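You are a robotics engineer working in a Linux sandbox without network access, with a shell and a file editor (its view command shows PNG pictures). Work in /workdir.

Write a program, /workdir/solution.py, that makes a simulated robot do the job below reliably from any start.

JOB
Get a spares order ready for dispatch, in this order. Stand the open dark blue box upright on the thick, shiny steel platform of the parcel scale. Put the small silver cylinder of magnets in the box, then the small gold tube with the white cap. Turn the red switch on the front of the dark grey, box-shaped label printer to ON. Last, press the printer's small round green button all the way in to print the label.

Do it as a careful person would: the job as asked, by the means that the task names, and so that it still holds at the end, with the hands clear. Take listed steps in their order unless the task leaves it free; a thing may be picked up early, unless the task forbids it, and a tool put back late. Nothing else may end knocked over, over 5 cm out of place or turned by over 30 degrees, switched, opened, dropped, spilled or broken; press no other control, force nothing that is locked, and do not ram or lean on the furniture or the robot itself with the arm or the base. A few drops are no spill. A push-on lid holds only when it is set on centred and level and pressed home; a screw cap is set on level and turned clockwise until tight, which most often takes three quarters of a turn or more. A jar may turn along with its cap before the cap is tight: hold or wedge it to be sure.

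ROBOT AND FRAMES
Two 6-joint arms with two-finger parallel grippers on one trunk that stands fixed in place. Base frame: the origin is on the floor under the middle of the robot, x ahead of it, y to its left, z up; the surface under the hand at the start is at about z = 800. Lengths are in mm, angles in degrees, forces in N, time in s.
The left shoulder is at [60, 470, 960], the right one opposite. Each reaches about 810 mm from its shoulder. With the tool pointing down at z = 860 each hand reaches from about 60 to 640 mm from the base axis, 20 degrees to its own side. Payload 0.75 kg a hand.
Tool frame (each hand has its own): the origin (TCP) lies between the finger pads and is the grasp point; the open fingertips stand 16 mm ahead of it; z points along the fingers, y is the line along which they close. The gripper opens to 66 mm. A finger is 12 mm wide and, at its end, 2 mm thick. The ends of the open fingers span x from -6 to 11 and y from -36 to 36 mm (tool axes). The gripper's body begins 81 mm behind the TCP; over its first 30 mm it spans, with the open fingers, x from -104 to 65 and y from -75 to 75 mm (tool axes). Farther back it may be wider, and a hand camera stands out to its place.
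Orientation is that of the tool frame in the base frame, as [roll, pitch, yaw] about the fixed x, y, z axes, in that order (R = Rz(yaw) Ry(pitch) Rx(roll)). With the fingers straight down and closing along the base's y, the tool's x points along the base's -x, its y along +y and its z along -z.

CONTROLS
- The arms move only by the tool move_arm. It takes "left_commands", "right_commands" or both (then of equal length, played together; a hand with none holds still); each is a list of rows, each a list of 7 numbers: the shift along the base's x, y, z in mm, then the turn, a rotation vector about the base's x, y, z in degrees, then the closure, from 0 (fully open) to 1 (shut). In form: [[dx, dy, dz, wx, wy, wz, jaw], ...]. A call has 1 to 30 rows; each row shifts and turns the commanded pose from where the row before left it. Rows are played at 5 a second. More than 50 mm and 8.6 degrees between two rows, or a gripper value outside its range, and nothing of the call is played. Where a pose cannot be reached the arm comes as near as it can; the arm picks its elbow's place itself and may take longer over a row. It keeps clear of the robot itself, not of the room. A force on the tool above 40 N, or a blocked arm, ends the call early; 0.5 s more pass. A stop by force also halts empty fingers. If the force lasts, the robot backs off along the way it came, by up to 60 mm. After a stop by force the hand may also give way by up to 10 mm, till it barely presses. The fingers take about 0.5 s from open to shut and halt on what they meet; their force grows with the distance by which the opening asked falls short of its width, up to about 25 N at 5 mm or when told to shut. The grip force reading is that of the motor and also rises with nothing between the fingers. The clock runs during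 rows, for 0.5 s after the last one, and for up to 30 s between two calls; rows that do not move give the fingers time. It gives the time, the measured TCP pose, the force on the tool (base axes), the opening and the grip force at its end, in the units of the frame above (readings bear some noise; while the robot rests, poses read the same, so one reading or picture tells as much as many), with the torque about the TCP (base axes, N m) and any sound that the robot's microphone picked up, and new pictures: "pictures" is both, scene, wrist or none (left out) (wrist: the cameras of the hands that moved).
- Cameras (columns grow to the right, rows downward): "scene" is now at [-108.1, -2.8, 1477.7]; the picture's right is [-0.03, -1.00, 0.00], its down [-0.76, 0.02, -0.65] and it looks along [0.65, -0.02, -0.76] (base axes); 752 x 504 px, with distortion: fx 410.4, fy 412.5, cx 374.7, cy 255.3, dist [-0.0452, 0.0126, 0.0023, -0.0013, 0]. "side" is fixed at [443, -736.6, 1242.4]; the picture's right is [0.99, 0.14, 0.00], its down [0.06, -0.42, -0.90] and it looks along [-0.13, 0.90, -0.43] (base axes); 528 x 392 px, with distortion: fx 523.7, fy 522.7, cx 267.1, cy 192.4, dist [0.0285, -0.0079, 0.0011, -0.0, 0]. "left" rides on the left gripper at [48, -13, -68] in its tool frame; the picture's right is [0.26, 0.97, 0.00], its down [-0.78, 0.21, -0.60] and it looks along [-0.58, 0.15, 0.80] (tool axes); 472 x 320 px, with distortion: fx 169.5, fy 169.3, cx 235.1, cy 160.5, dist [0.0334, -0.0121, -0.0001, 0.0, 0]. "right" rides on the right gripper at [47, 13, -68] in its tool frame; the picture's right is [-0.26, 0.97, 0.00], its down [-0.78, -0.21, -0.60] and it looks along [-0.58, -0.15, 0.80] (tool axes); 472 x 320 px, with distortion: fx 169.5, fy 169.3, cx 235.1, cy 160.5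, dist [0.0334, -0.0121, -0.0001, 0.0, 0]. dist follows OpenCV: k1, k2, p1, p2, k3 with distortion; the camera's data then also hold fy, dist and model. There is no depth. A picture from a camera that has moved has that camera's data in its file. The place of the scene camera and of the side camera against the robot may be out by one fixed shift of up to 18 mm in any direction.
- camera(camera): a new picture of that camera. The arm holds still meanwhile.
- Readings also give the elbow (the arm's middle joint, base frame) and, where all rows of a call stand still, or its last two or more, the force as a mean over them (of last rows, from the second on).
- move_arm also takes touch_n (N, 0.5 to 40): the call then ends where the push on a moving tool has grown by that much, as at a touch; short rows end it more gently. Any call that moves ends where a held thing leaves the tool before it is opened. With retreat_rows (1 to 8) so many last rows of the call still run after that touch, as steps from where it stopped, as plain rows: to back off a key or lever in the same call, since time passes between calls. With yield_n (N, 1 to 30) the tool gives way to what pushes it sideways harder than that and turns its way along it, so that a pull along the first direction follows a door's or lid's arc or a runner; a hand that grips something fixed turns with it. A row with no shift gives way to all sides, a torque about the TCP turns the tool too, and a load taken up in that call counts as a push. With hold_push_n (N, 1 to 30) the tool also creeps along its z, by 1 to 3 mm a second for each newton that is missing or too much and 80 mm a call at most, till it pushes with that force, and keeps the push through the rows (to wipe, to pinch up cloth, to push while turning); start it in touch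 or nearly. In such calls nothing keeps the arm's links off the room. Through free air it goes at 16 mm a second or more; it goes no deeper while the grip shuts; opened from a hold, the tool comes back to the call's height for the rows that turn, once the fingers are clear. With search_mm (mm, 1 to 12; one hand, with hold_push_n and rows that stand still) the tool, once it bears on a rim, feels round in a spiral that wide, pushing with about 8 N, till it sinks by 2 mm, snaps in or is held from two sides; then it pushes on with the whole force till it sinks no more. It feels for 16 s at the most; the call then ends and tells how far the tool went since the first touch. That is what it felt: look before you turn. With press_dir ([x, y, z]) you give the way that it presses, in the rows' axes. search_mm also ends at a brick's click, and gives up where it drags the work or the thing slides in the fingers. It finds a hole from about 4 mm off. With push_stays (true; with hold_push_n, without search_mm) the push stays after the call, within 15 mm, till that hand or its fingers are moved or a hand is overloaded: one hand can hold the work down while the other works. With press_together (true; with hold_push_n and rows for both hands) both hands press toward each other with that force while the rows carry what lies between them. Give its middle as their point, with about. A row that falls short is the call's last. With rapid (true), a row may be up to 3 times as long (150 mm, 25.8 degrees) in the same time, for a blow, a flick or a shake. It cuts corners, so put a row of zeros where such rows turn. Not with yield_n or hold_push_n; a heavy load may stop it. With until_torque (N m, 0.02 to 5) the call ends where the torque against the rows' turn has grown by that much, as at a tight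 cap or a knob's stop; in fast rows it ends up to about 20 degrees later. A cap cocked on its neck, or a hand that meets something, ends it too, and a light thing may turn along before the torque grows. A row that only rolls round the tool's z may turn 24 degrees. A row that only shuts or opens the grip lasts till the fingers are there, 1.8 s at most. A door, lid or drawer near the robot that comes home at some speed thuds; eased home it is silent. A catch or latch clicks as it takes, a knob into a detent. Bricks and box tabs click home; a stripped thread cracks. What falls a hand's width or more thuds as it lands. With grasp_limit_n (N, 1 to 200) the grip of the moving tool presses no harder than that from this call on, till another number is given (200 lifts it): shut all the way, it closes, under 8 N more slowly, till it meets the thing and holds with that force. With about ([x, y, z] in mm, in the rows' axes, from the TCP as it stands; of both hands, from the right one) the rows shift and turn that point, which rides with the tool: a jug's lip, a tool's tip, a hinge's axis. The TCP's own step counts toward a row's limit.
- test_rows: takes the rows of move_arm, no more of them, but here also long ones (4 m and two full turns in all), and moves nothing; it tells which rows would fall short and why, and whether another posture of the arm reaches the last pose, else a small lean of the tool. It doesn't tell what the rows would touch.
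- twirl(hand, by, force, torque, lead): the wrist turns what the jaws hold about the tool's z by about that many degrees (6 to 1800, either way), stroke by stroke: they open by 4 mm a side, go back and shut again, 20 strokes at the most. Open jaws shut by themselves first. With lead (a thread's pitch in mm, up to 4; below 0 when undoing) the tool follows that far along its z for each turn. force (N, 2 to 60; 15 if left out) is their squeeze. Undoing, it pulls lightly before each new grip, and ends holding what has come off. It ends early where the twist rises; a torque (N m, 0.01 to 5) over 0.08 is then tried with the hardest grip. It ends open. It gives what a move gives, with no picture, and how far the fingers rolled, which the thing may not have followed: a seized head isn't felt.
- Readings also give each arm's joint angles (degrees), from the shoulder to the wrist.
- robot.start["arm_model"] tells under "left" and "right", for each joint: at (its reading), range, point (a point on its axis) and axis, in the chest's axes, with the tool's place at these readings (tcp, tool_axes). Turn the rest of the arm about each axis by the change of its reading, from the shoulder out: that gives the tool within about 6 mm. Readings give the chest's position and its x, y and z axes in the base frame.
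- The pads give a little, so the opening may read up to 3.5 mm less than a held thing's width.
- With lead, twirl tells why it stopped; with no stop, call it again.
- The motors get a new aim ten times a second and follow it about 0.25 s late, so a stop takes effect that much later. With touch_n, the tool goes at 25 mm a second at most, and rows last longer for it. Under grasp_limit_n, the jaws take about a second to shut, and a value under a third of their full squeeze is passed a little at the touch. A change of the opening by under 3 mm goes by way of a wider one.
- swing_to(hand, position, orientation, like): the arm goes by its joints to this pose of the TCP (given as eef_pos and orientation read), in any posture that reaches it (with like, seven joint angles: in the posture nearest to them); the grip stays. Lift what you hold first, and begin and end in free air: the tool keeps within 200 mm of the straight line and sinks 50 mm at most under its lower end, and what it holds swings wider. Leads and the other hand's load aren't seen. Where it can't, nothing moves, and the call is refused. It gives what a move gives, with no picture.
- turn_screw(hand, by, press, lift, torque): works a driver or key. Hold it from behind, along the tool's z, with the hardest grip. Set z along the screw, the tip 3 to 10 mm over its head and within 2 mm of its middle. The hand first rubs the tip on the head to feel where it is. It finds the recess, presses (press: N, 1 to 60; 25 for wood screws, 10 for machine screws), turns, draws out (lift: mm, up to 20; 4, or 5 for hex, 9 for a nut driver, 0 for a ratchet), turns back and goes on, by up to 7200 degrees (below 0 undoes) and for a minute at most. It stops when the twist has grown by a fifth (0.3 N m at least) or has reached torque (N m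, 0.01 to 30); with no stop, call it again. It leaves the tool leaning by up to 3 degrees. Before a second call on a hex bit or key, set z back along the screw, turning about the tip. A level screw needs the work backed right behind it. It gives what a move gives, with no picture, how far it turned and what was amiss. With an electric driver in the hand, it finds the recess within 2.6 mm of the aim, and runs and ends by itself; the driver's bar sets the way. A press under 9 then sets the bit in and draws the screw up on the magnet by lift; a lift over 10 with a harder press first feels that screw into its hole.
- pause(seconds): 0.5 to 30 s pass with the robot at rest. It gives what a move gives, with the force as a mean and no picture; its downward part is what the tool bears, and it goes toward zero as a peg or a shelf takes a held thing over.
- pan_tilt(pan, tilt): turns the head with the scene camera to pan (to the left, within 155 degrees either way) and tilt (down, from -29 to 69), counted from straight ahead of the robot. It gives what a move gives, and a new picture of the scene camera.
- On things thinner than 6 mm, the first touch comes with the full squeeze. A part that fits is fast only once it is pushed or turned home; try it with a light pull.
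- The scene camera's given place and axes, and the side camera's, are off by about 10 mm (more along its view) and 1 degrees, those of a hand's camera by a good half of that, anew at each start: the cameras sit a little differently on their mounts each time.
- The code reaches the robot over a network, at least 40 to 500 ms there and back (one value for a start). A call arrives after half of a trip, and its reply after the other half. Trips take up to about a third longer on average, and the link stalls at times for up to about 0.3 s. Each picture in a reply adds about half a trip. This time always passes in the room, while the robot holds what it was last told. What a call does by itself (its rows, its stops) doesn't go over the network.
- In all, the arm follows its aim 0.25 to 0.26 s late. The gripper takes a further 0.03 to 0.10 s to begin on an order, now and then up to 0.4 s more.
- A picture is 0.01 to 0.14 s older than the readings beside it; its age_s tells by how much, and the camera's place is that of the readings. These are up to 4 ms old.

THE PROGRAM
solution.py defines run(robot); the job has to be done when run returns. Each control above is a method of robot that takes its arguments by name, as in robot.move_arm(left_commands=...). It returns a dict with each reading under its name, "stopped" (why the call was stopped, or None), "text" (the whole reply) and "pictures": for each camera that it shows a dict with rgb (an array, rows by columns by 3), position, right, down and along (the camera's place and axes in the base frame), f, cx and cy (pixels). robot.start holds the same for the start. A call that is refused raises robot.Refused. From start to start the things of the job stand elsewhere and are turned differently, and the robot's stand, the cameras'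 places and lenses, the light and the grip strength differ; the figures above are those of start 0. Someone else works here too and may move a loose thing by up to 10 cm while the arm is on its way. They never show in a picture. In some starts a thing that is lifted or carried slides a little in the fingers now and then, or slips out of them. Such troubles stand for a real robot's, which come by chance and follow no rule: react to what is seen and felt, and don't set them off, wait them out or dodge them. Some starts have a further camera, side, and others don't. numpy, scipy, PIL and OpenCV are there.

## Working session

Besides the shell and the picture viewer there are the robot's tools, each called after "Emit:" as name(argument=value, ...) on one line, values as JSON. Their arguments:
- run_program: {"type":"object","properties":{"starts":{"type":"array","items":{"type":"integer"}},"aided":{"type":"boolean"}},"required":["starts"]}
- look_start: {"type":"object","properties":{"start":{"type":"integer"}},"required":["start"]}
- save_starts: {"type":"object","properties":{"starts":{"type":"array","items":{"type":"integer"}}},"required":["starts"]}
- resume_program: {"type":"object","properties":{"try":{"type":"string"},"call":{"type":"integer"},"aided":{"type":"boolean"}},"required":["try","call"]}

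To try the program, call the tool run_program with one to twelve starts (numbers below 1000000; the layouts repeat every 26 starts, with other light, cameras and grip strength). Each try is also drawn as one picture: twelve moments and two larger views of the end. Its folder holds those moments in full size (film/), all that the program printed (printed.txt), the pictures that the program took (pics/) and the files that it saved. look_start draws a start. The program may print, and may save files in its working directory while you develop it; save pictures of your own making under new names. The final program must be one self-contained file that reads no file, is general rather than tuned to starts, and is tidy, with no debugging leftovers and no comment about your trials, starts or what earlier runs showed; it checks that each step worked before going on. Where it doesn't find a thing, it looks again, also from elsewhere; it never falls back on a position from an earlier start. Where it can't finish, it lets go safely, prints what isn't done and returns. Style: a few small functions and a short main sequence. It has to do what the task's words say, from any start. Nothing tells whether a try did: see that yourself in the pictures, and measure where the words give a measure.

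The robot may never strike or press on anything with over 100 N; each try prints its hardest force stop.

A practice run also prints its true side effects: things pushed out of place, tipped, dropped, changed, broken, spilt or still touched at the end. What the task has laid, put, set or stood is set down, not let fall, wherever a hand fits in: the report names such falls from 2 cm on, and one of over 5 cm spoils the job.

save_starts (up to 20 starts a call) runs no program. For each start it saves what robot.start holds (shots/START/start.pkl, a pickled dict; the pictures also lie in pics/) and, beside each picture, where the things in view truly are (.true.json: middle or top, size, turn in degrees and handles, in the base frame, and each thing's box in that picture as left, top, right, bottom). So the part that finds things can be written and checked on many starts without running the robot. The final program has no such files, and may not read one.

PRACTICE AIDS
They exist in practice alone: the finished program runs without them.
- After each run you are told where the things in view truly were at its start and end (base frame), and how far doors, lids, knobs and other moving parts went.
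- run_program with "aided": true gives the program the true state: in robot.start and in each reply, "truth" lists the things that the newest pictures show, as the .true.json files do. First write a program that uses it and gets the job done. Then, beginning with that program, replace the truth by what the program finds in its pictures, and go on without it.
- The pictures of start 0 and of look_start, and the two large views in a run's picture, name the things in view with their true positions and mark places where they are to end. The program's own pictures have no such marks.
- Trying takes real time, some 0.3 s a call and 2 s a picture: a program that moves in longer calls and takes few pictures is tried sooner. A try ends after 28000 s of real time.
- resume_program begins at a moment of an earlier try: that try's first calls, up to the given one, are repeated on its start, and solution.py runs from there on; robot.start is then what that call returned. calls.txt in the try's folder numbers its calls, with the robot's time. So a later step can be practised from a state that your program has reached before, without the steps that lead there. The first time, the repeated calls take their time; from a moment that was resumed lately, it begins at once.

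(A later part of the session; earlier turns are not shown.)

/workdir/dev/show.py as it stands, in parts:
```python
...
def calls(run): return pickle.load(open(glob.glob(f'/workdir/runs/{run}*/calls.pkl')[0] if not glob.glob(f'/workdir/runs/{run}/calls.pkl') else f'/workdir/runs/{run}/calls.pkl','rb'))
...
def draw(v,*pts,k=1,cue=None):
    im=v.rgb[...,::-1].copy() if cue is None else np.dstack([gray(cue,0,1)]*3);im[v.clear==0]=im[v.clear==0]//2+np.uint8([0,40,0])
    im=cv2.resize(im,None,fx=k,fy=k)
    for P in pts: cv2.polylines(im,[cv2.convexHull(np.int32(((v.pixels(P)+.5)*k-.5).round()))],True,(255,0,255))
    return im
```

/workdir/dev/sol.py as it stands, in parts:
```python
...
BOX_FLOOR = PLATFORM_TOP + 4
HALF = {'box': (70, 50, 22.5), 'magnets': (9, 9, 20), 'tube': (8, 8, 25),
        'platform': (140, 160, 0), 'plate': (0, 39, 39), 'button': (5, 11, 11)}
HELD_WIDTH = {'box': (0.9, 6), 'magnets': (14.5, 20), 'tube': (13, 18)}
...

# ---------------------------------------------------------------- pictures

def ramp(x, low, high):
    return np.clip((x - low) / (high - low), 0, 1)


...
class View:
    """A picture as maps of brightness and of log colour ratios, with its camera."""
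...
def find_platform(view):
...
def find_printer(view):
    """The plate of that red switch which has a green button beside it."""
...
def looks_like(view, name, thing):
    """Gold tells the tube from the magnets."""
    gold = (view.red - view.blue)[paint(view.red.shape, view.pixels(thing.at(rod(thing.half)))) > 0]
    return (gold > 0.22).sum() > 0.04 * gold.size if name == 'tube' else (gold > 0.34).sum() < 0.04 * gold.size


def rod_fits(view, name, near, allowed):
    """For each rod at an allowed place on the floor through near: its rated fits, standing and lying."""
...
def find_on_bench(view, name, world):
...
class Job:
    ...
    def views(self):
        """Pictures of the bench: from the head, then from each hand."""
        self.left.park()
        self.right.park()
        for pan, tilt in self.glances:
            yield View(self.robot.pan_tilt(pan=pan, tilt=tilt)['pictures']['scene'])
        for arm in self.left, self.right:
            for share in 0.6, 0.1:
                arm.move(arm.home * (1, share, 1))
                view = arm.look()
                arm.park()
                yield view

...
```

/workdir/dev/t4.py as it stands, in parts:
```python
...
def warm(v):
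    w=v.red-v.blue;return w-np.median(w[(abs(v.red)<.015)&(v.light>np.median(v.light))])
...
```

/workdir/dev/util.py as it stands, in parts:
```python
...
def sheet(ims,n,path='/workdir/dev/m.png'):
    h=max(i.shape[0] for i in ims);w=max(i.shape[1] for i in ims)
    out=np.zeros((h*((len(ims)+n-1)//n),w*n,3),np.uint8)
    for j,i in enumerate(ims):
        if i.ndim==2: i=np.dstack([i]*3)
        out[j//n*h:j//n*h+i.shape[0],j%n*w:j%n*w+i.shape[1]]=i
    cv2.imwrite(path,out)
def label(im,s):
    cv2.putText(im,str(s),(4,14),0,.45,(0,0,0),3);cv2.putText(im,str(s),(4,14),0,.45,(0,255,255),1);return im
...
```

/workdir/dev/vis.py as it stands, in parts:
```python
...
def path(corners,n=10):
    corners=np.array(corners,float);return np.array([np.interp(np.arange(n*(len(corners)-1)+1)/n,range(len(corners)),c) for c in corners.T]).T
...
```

```bash
cd /workdir/dev; grep -v " fit \|camera_shift\| play .*False" ../runs/013_start0/out.txt | grep -B8 -A200 "play RAISED" | grep -v "grip left 66\|423. 1060\|within': 25" | sed 's/(140, 160, 0)//; s/plate:S([^)]*))//; s/(70, 50, 22.5)//g' | cut -c1-210 | head -70; echo; grep -v " fit " ../runs/013_start7/out.txt | grep -B14 -A3 "play RAISED" | cut -c1-220
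```

```text
[118] move left [329.8   9.6 827. ] {'within': inf} -> False | [328.7   9.8 823.7] F[-0.3 -1.5  0.5] w41.8
[119] move left [329.8   9.6 827. ] {'within': inf} -> False | [330.3   9.4 824.9] F[-8.3 11.9 -2.1] w41.8
[120] move left [329.8   9.6 827. ] {'within': inf} -> False | [330.2   9.7 823.1] F[  8.8 -16.5  -0.6] w41.8
[121] move left [329.8   9.6 827. ] {'within': inf} -> False | [330.2   9.8 823.1] F[  8.1 -14.   -4.4] w41.8
[122] move left [329.8   9.6 827. ] {'within': inf} -> False | [329.7  11.6 823.3] F[ 4.6 -7.1 -6.4] w41.8
[123] move left [329.8   9.6 827. ] {'within': inf} -> False | [329.5  11.5 824. ] F[-0.3  1.6 -8.7] w41.8
[124] move left [329.8   9.6 827. ] {'within': inf} -> False | [329.7   9.3 828.2] F[  6.8 -11.   -5.3] w41.8
[125] grip left 0  -> None | [329.1   8.3 828.8] F[  6.8 -10.5   0. ] w16.8
[126] play RAISED stopped in row 10 (left hand): the held thing left the tool; the commanded pose is now the measured one
[126] move RAISED stopped in row 10 (left hand): the held thing left the tool; the commanded pose is now the measured one
[127] grip left 20.00  -> None | [332.3   3.4 933.8] F[ 6.  -9.4  5.4] w19.9
[128] move left [ 332.3    3.4 1003.8] R[180.    0.2 120.2] {'step': 12} -> False | [ 333.3    2.5 1008.6] F[-13.8  24.9  -8.6] w19.9
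[132] survey  box  -> {platform:S([544.3 248.1 859. ] 1 )  box:S([512.6 251.2 881. ] 89 ) magnets:S([336.3   6.5 820. ] 0 (9, 9, 20)) tube:S([352.7  82.7 825. ] 0 (8, 8, 25))} 
[132] best_grasp left magnets 35  -> G([0. 0. 7.] 315 0) | [ 283.1  419.2 1061.8] F[11.3 -3.5  3.9] w65.3
[132] best_grasp left magnets  -> G([0. 0. 7.] 315 0) | [ 283.1  419.2 1061.8] F[11.3 -3.5  3.9] w65.3
[133] move left [336.3   6.5 917. ] R[-180.    0.  135.] {'within': 15.0} -> False | [332.8  13.7 915.2] F[-11.1  18.5  -3.9] w65.3
[134] find_again  magnets  -> S([359.7  11.  809. ] 7 (20, 9, 9)) 
[134] best_grasp left magnets  -> G([0. 0. 8.] 0 0) | [333.6  12.6 915.6] F[-11.3  21.3  -3.2] w65.3
[135] move left [359.7  11.  882. ] R[-180.     0.  -172.8] {'within': 7.5} -> False | [356.   10.5 882.3] F[-13.5  19.4  -0.2] w65.3
[136] find_again  magnets  -> S([360.4  12.4 809. ] 7 (20, 9, 9)) 
[136] best_grasp left magnets  -> G([0. 0. 8.] 0 0) | [356.2  10.3 882.3] F[-12.6  19.6  -1.2] w65.3
[138] move left [360.4  12.4 859. ] R[ 180.     0.  -172.5] {'within': 3.0} -> False | [361.1  12.3 856.9] F[-6.9  8.8  1.8] w65.3
[139] find_again  magnets  -> S([359.7  12.4 809. ] 8 (20, 9, 9)) 
[140] grip left 42  -> None | [360.9  12.7 855.8] F[ 2.1 -3.7  4.4] w42.2
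[141] move left [359.7  12.4 847.8] {'within': inf} -> False | [360.8  12.9 850.8] F[ 1.3 -2.6  5.7] w42.2
[142] move left [359.7  12.4 842.8] {'within': inf} -> False | [359.9  12.  843.6] F[ 3.  -3.2  6. ] w42.2
[143] move left [359.7  12.4 835.6] {'within': inf} -> False | [359.4  12.3 835.2] F[ 2.5 -3.1  6. ] w42.2
[144] move left [359.7  12.4 827.2] {'within': inf} -> False | [359.7  12.8 826.7] F[ 3.3 -2.7  6.2] w42.2
[145] move left [359.7  12.4 818.7] {'within': inf} -> False | [358.9  13.5 816.7] F[-11.8  19.7   1.3] w42.4
[146] grip left 0  -> None | [359.2  13.1 816.6] F[-12.4  18.8   2. ] w16.8
[148] move left [359.2  13.1 966. ] {'within': 6, 'step': 15} -> False | [358.9  11.4 965. ] F[  8.2 -10.3  -3.4] w16.6
[149] move left [447.7 149.3 965.5] {'within': inf, 'step': 20} -> False | [448.3 147.6 972.9] F[ 20.2 -16.6   2.1] w16.6
[153] move left [536.6 287.1 966. ] R[180.    0.   88.9] {'within': 5, 'step': 20} -> False | [537.1 286.3 969.2] F[24.8 -9.5  2.6] w16.6
[154] find_again  box  -> S([523.4 329.6 880.7] 93 ) 
[155] move left [521.8 359.5 965.7] R[180.    0.   93.1]  -> False | [521.3 357.3 968.7] F[22.  -5.2  2.4] w16.6
[156] find_again RAISED lost sight of the box
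[157] move left [520.5 358.2 962.6] {'within': inf} -> False | [521.  358.3 964.5] F[20.3 -4.9  2.1] w16.6
[158] move left [520.5 358.2 958.5] {'within': inf} -> False | [520.8 359.  961.1] F[17.8 -3.9  2.7] w16.6
[159] move left [520.5 358.2 955.1] {'within': inf} -> False | [520.3 359.6 958.3] F[14.8 -2.1  2.9] w16.6
[160] move left [520.5 358.2 952.3] {'within': inf} -> False | [520.4 358.4 956.3] F[2.3 0.  0.7] w16.6
[161] move left [520.5 358.2 950.3] {'within': inf} -> False | [520.6 358.3 956. ] F[1.3 0.1 4.5] w16.6
[162] move left [520.5 358.2 950. ] {'within': inf} -> False | [519.7 357.8 952.1] F[2.3 1.1 5.1] w16.6
[163] move left [520.5 358.2 946.1] {'within': inf} -> False | [519.5 356.7 945.1] F[-5.4  0.4  2.4] w16.6
[164] move left [520.5 358.2 939.1] {'within': inf} -> False | [521.6 358.  940.6] F[ 1.8 -1.3  5.9] w16.6
[165] move left [520.5 358.2 934.6] {'within': inf} -> False | [520.8 359.2 934.5] F[ 3.  -0.2  5. ] w16.6
[166] move left [520.5 358.2 928.5] {'within': inf} -> False | [521.1 358.4 928.4] F[ 2.  -0.2  5.2] w16.6
[167] move left [520.5 358.2 922.4] {'within': inf} -> False | [520.2 358.3 922.3] F[ 2.4 -0.1  5.1] w16.6
[168] move left [520.5 358.2 916.3] {'within': inf} -> False | [520.2 357.1 916.5] F[ 2.8 -1.5  5.3] w16.6
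[169] move left [520.5 358.2 910.5] {'within': inf} -> False | [520.2 357.7 910.7] F[ 2.4 -1.1  5.3] w16.6
[170] move left [520.5 358.2 904.7] {'within': inf} -> False | [519.5 359.4 902.4] F[-4.2  1.9  3.4] w16.6
[171] move left [520.5 358.2 896.4] {'within': inf} -> False | [521.8 358.7 897.8] F[ 3.4 -0.3  4.8] w16.6
[172] move left [520.5 358.2 891.8] {'within': inf} -> False | [520.9 358.8 891.1] F[-3.8  1.9  2.2] w16.6
[173] move left [520.5 358.2 885.1] {'within': inf} -> False | [519.9 357.2 886. ] F[ 0.8 -0.8  5. ] w16.6
[174] move left [520.5 358.2 880. ] {'within': inf} -> False | [520.5 356.9 879.9] F[ 3.2 -1.5  5.3] w16.6
[175] move left [520.5 358.2 873.9] {'within': inf} -> False | [520.9 357.8 875.5] F[ 5.2 -2.1  8.5] w16.6
[176] move left [520.5 358.2 869.5] {'within': inf} -> False | [520.8 357.9 873.9] F[ 8.2 -1.6 17.4] w16.8
[177] grip left 36.80  -> None | [522.9 357.8 875.9] F[ 9.4 -1.8  2.9] w36.1
[179] move left [522.9 357.8 945.9] R[178.9   0.3  93.1] {'step': 12} -> False | [524.6 357.5 945.6] F[ 1.2  0.2 -8.6] w36.5
[184] survey  box  -> {platform:S([544.6 249.6 859. ] 1 )  box:S([512.4 251.3 881. ] 88 ) tube:S([352.6  83.  825. ] 0 (8, 8, 25))} 
[185] move left [513.5 281.2 991. ] R[-180.    0.   88.]  -> False | [508.4 285.4 990.4] F[-17.8   8.2  -5.9] w65.5
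[186] find_again  box  -> S([524.3 255.5 879.1] 90 ) 
[186] seen_in_box  magnets S([524.3 255.5 879.1] 90 )  -> False 
[190] survey  box magnets  -> {platform:S([544.3 245.4 859. ] 2 )  box:S([512.7 251.3 880.9] -91 ) magnets:S([407.2 306.9 809. ] -98 (20, 9, 9)) tube:S([352.5  82.3 825. ] 0 (8, 8, 25))} 
[190] best_grasp left magnets 35  -> None | [ 284.7  418.2 1062.5] F[10.4 -4.4  3.9] w65.5
[190] best_grasp right magnets 20  -> None | [ 282.8 -419.4 1085.5] F[8.1 2.9 4.5] w65.5
[190] best_grasp left magnets  -> None | [ 284.7  418.2 1062.5] F[10.4 -4.4  3.9] w65.5
[190] best_grasp right magnets  -> None | [ 282.8 -419.4 1085.5] F[8.1 2.9 4.5] w65.5
[193] survey  box  -> {platform:S([543.9 247.8 859. ] 2 )  box:S([512.4 250.8 881.1] -92 ) magnets:S([407.5 300.6 809. ] 105 (20, 9, 9)) tube:S([352.1  82.3 825. ] 0 (8, 8, 25))} 
[193] best_grasp left magnets 35  -> None | [ 284.7  418.2 1062.5] F[10.4 -4.4  3.9] w65.5
[193] best_grasp right magnets 20  -> None | [ 282.8 -419.4 1085.5] F[8.1 2.9 4.5] w65.5

[263] move right [ 472.5 -206.6  930.6] R[ 180.    62.  -178.9] {'within': 5} -> False | [ 472.7 -206.5  931.2] F[ 4.8  6.7 -8.3] w65.5
[264] camera_shift  [ 472.5 -206.5  931.6] R[ 178.8   61.6 -179.8]  -> [2.1 7.1 7.5] 
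[264] find_plate  S([ 592.2 -194.2  880.6] 1 (0, 39, 39))  -> S([ 594.3 -194.3  883.3] 5 (0, 39, 39)) 
[264] pointer_angle  S([ 594.3 -194.3  883.3] 5 (0, 39, 39))  -> 49.96 
[265] grip right 66  -> None | [ 472.6 -206.5  931.9] F[ 6.6  8.  -7.4] w65.5
[268] move right [ 499.7 -318.2  889.6] R[ 180.    60.  -178.9] {'within': 5.666666666666667} -> False | [ 499.3 -320.5  889.7] F[-4.7 -3.8  4.5] w65.5
[269] camera_shift  [ 499.1 -320.6  889.2] R[-179.3   59.9 -178.4]  -> [2.2 7.2 7.5] 
[269] find_button  S([ 584.7 -316.5  868.3] 1 (5, 11, 11))  -> S([ 579.  -316.5  863.5] 3 (5, 11, 11)) 
[270] grip right 30  -> None | [ 498.9 -320.9  888.7] F[-4.7 -4.   3.2] w29.5
[272] move right [ 534.  -318.8  874.7] R[ 180.    60.  -178.9] {'within': 3.0} -> False | [ 534.8 -319.4  874.4] F[-10.7  -2.9   4.3] w29.5
[273] find_button  S([ 579.  -316.5  863.5] 1 (5, 11, 11))  -> S([ 579.2 -318.5  862.6] 2 (5, 11, 11)) 
[274] grip right 0  -> None | [ 535.3 -319.3  874.2] F[-7.4 -3.8  6.2] w0.0
[275] move right [ 549.3 -319.6  870.6] {'within': 2} -> False | [ 548.6 -319.9  870.9] F[-11.6  -3.2   4.6] w0.0
[277] play right [3.  0.1 0.  0.  0.  0. ] 6 {'touch_n': 14} -> True | [ 574.  -318.5  870.6] F[-1.5  1.1  4. ] w0.0 T[16. 34.  3.] R[ 179.4   60.3 -179.4] j[45.8, -27.3, -30.7] click []
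[278] play RAISED stopped in row 1 (right hand): the force on the tool passed its limit at 40 N (the readings are from after the stop); the commanded pose is now the measured one
[278] grip RAISED stopped in row 1 (right hand): the force on the tool passed its limit at 40 N (the readings are from after the stop); the commanded pose is now the measured one
[279] grip right 20.00  -> None | [ 572.  -317.8  869.3] F[-1.7 -0.3  0.5] w20.0
[280] move right [ 511.4 -318.9  904.3] R[ 179.5   60.  -179.5] {'step': 12} -> False | [ 513.8 -320.5  897.7] F[12.8  4.5 -8.3] w20.0
```

```bash
cd /workdir/dev; grep "^\[15[46]\]" ../runs/013_start0/out.txt | cut -c1-200;  grep -v " fit \|camera_shift\| play .*False\|move \|grip " ../runs/013_start0/out.txt | tail -8 | cut -c1-300; cat > t14.py <<'E'
from show import *
import sol
ims=[]
V=views('013_start0')
for n in 154,156,186,*[k for k in V if k>193 and V[k].cam=='left'][:1]:
    ims.append(label(draw(V[n]),n))
for n in 190,193:
    ims.append(label(draw(V[n],k=2)[200:520,(500 if n==190 else 200):][:,:472].copy(),n))
sheet(ims,3)
E
python t14.py
```

```text
[154] fit   S([536.  257.1 881. ] 89 (70, 50, 22.5)) 20 20 1 2 2 6  -> 0.75 S([526.7 253.3 880.1] 90 (70, 50, 22.5)) 
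[154] fit   S([515.2 294.7 881.5] 0 (70, 50, 22.5)) 30 30 1 2 2 30  -> 0.73 S([526.7 253.4 880.9] 90 (70, 50, 22.5)) 
[154] fit   S([515.2 294.7 881.5] 60 (70, 50, 22.5)) 30 30 1 2 2 30  -> 0.73 S([526.8 253.4 880.8] 90 (70, 50, 22.5)) 
[154] fit   S([515.2 294.7 881.5] 120 (70, 50, 22.5)) 30 30 1 2 2 30  -> 0.74 S([526.8 253.4 880.7] 90 (70, 50, 22.5)) 
[154] fit   S([556.1 179.7 881.5] 0 (70, 50, 22.5)) 30 30 1 2 2 30  -> 0.77 S([507.3 340.5 881.6] -68 (70, 50, 22.5)) 
[154] fit   S([556.1 179.7 881.5] 60 (70, 50, 22.5)) 30 30 1 2 2 30  -> 0.78 S([523.4 329.6 880.7] 93 (70, 50, 22.5)) 
[154] fit   S([556.1 179.7 881.5] 120 (70, 50, 22.5)) 30 30 1 2 2 30  -> 0.78 S([507.7 340.5 881.5] 112 (70, 50, 22.5)) 
[154] find_again  box  -> S([523.4 329.6 880.7] 93 (70, 50, 22.5)) 
[156] fit   S([523.4 329.6 880.7] 93 (70, 50, 22.5)) 20 20 1 2 2 6  -> 0.31 S([528.8 253.5 880.7] 89 (70, 50, 22.5)) 
[156] fit   S([549.7 220.5 881.5] 0 (70, 50, 22.5)) 30 30 1 2 2 30  -> 0.53 S([486.8 214.6 881.5] -29 (70, 50, 22.5)) 
[156] fit   S([549.7 220.5 881.5] 60 (70, 50, 22.5)) 30 30 1 2 2 30  -> 0.55 S([492.1 190.8 881.4] 58 (70, 50, 22.5)) 
[156] fit   S([549.7 220.5 881.5] 120 (70, 50, 22.5)) 30 30 1 2 2 30  -> 0.49 S([492.7 237.5 881.6] 125 (70, 50, 22.5)) 
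[156] fit   S([491.7 322.9 881.5] 0 (70, 50, 22.5)) 30 30 1 2 2 30  -> 0.37 S([492.7 238.1 881.4] -53 (70, 50, 22.5)) 
[156] fit   S([491.7 322.9 881.5] 60 (70, 50, 22.5)) 30 30 1 2 2 30  -> 0.34 S([482.1 215.7 881.6] 36 (70, 50, 22.5)) 
[156] fit   S([491.7 322.9 881.5] 120 (70, 50, 22.5)) 30 30 1 2 2 30  -> 0.37 S([492.8 239.1 881.4] 125 (70, 50, 22.5)) 
[156] find_again RAISED lost sight of the box
[193] best_grasp right magnets  -> None | [ 282.8 -419.4 1085.5] F[8.1 2.9 4.5] w65.5
[194] survey  box  -> {platform:S([544.4 246.9 859. ] 1 (140, 160, 0)) plate:S([ 591.5 -176.4  875. ] 1 (0, 39, 39)) box:S([512.3 250.9 881.1] 88 (70, 50, 22.5)) tube:S([352.3  82.3 825. ] 0 (8, 8, 25))} 
[196] find_again  box  -> S([524.8 255.6 879.2] 91 (70, 50, 22.5)) 
[196] seen_in_box  magnets S([524.8 255.6 879.2] 91 (70, 50, 22.5))  -> False 
[205] survey  box magnets  -> {platform:S([543.8 248.2 859. ] 1 (140, 160, 0)) plate:S([ 591.4 -176.4  875. ] 1 (0, 39, 39)) box:S([512.3 250.8 881.2] 88 (70, 50, 22.5)) tube:S([352.6  82.3 825. ] 0 (8, 8, 25)) magnets:S([505.6 445.6 820. ] 0 (9, 9, 20))} 
[205] best_grasp left magnets 35  -> G([0. 0. 7.] 270 16) | [ 285.4  418.  1059. ] F[11.5 -3.5  3.3] w65.5
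[205] best_grasp left magnets  -> G([0. 0. 7.] 270 16) | [ 285.4  418.  1059. ] F[11.5 -3.5  3.3] w65.5
[207] find_again RAISED lost sight of the magnets
```

View /workdir/dev/m.png

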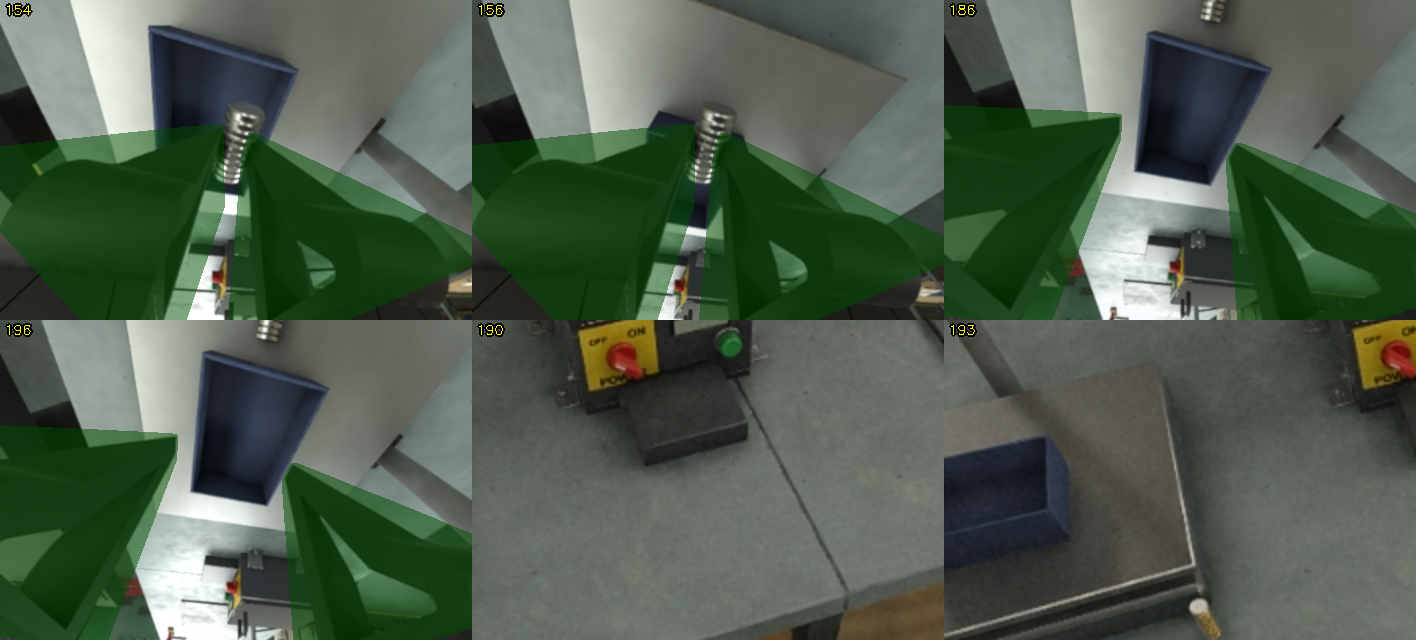

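```bash
cd /workdir/dev; cat > t16.py <<'E'
from show import *
import sol,sys,os
from sol import *
from multiprocessing import Pool
def one(d):
    run=os.path.basename(d);L=calls(run);out=[]
    rec=[]
    def fr(view,name,near,allowed):
        for f in rod_fits(view,name,near,allowed):
            o,t=max(f,key=lambda x:x[0])
            if o>.3 and looks_like(view,name,t): rec.append(f'{name[0]}{"-" if t.half[0]>9 else "|"}{o:.2f}{np.int32(t.pos[:2])}')
    sol.find_rod=fr
    last=None
    for n,f,k,r in L[1:]:
        if f!='pan_tilt':continue
        v=View(r['pictures']['scene']);w={'platform':find_platform(v),'plate':find_printer(v)}
        if None in w.values(): out.append(f'{n}:none{[k for k in w if not w[k]]}');continue
        for name in 'magnets','tube': find_on_bench(v,name,w)
        out.append(f'{n}:'+' '.join(rec).replace('[ ','['));rec.clear()
    return run+' '+' '.join(out[:9])
for s in Pool(2).map(one,sorted(glob.glob('../runs/01[23]_*'))):print(s)
E
OMP_NUM_THREADS=1 python t16.py
```

```text
012_start19 7:m|0.54[466 -82] t|0.76[305 157] 8:m|0.54[466 -82] t|0.76[305 157] 49:m|0.62[461 -81] t|0.76[305 157] 50:m|0.62[461 -80] t|0.76[305 157] 106:m|0.59[330  19] t|0.76[305 157] 155:t|0.76[305 157] 202: 207:
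012_start22 7:m|0.64[464 -150] t|0.77[299  58] 8:m|0.64[463 -150] t|0.78[299  59] 17:m|0.64[463 -150] t|0.77[299  59] 18:m|0.64[463 -150] t|0.77[299  58] 27:m|0.64[464 -150] t|0.77[299  58] 28:m|0.63[463 -150] t|0.77[299  59] 37:m|0.63[464 -150] t|0.78[299  58] 38:m|0.65[464 -150] t|0.77[299  58] 47:m|0.64[463 -150] t|0.77[299  58]
012_start4 7:m|0.57[350 -161] t|0.69[211 138] 8:m|0.54[350 -161] t|0.71[211 138] 57:m|0.58[349 -161] m-0.33[414 397] t|0.72[211 138] 58:m|0.56[349 -161] t|0.71[211 138] 96:m|0.70[242 -30] m-0.31[414 396] t|0.71[211 138] 143:t|0.70[211 138] 185:m-0.35[412 396]
012_start5 7:m|0.59[294 -354] t|0.77[336  10] 8:m|0.56[294 -354] t|0.76[336   9] 52:m|0.58[294 -354] t|0.76[337  10] 97:m|0.57[294 -354] t|0.75[336  10] 98:m|0.56[294 -354] t|0.75[336  10] 139:m|0.63[315 -77] t|0.76[336  10] 193:t|0.76[336   9] 243: 248:
013_start0 7:m|0.66[320 -185] t|0.69[351  78] 56:none['platform'] 57:none['platform'] 58:m|0.71[320 -182] m-0.41[407 301] m|0.32[415 233] t|0.74[352  82] 59:none['platform'] 60:none['platform'] 61:m|0.70[321 -182] m-0.43[406 302] t|0.73[351  82] 100:none['platform'] 101:none['platform']
013_start1 7:m|0.52[384   0] t|0.70[358 114] 52:m|0.52[384   0] t|0.71[358 114] 53:m|0.49[384   0] t|0.70[358 113] 104:t|0.71[358 113] 149:
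013_start22 7:m|0.57[464 -150] t|0.77[300  58] 22:m|0.54[461 -152] t|0.78[299  57] t-0.34[231 -244] 64:m|0.55[461 -153] t|0.78[299  57] 114:m|0.57[462 -153] m-0.30[392 251] t|0.79[299  57] 115:m|0.56[461 -152] t|0.78[299  57] 157:m|0.61[294 -45] t|0.79[299  57] t-0.31[234 -235] 209:m-0.31[393 256] t|0.78[299  57] t-0.33[232 -240] 251:t-0.32[233 -240]
013_start3 7:m|0.57[325 -167] t|0.71[264 133] 56:m|0.59[325 -167] t|0.75[265 134] 57:m|0.59[325 -167] t|0.75[265 134] 99:m|0.66[315   8] t|0.75[265 134] 148:t|0.75[265 134] 192:
013_start6 7:m|0.70[231 -181] t|0.73[301  52] 55:m|0.68[230 -181] t|0.75[301  52] 56:m|0.69[231 -181] t|0.75[301  52] 95:m|0.60[251 -38] t|0.74[301  52] 145:t|0.74[301  52] 188:
013_start7 7:m|0.64[293 -277] t|0.74[310 220] 48:m|0.66[293 -276] t|0.73[310 220] 94:m|0.65[293 -276] t|0.74[310 220] 95:m|0.66[293 -276] t|0.74[310 220] 134:m|0.50[310   9] t|0.74[310 220] 189:t|0.74[310 220] 236:
```

```bash
cd /workdir/dev; grep "^\[56\]" ../runs/013_start0/out.txt | cut -c1-200; cat > t14.py <<'E'
from show import *
from sol import *
ims=[]
for run,n in ('013_start0',56),('013_start1',52):
    p=calls(run)[n][3]['pictures']['scene'];v=View(p);v.rgb=p['rgb']
    steel = ramp(v.warm, 0.03, 0.1) * ramp(v.warm, 0.4, 0.3) * ramp(v.light, 70, 90)
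    for c in None,steel,ramp(v.warm,-.1,.3): ims.append(draw(v,k=2,cue=c)[240:660,360:1000].copy())
    print(v.light[170:250:10,345],v.warm[170:250:10,345]*100,v.light[280,300])
sheet(ims,3)
E
python t14.py
```

```text
[56] fit   S([482.1 367.3 859. ] 0 (140, 160, 0)) 35 35 0.20 0.30 0.30 8  -> 0.47 S([548.7 252.7 859. ] 2 (140, 160, 0)) 
[56] fit   S([609.3 117.1 859. ] 0 (140, 160, 0)) 35 35 0.20 0.30 0.30 8  -> 0.49 S([553.  241.5 859. ] 3 (140, 160, 0)) 
[94.9 90.2 72.4 68.7 67.6 69.2 65.4 73.8] [ 6.3  5.9  3.7  1.5 -2.   2.6  0.3 -1.1] 47.013374
[141.8 131.7 119.5 114.5 110.6 124.5 132.9 138.2] [-0.8 -0.5 -1.7 -0.3 -0.6 -2.3 -0.8 -1.8] 134.74785
```

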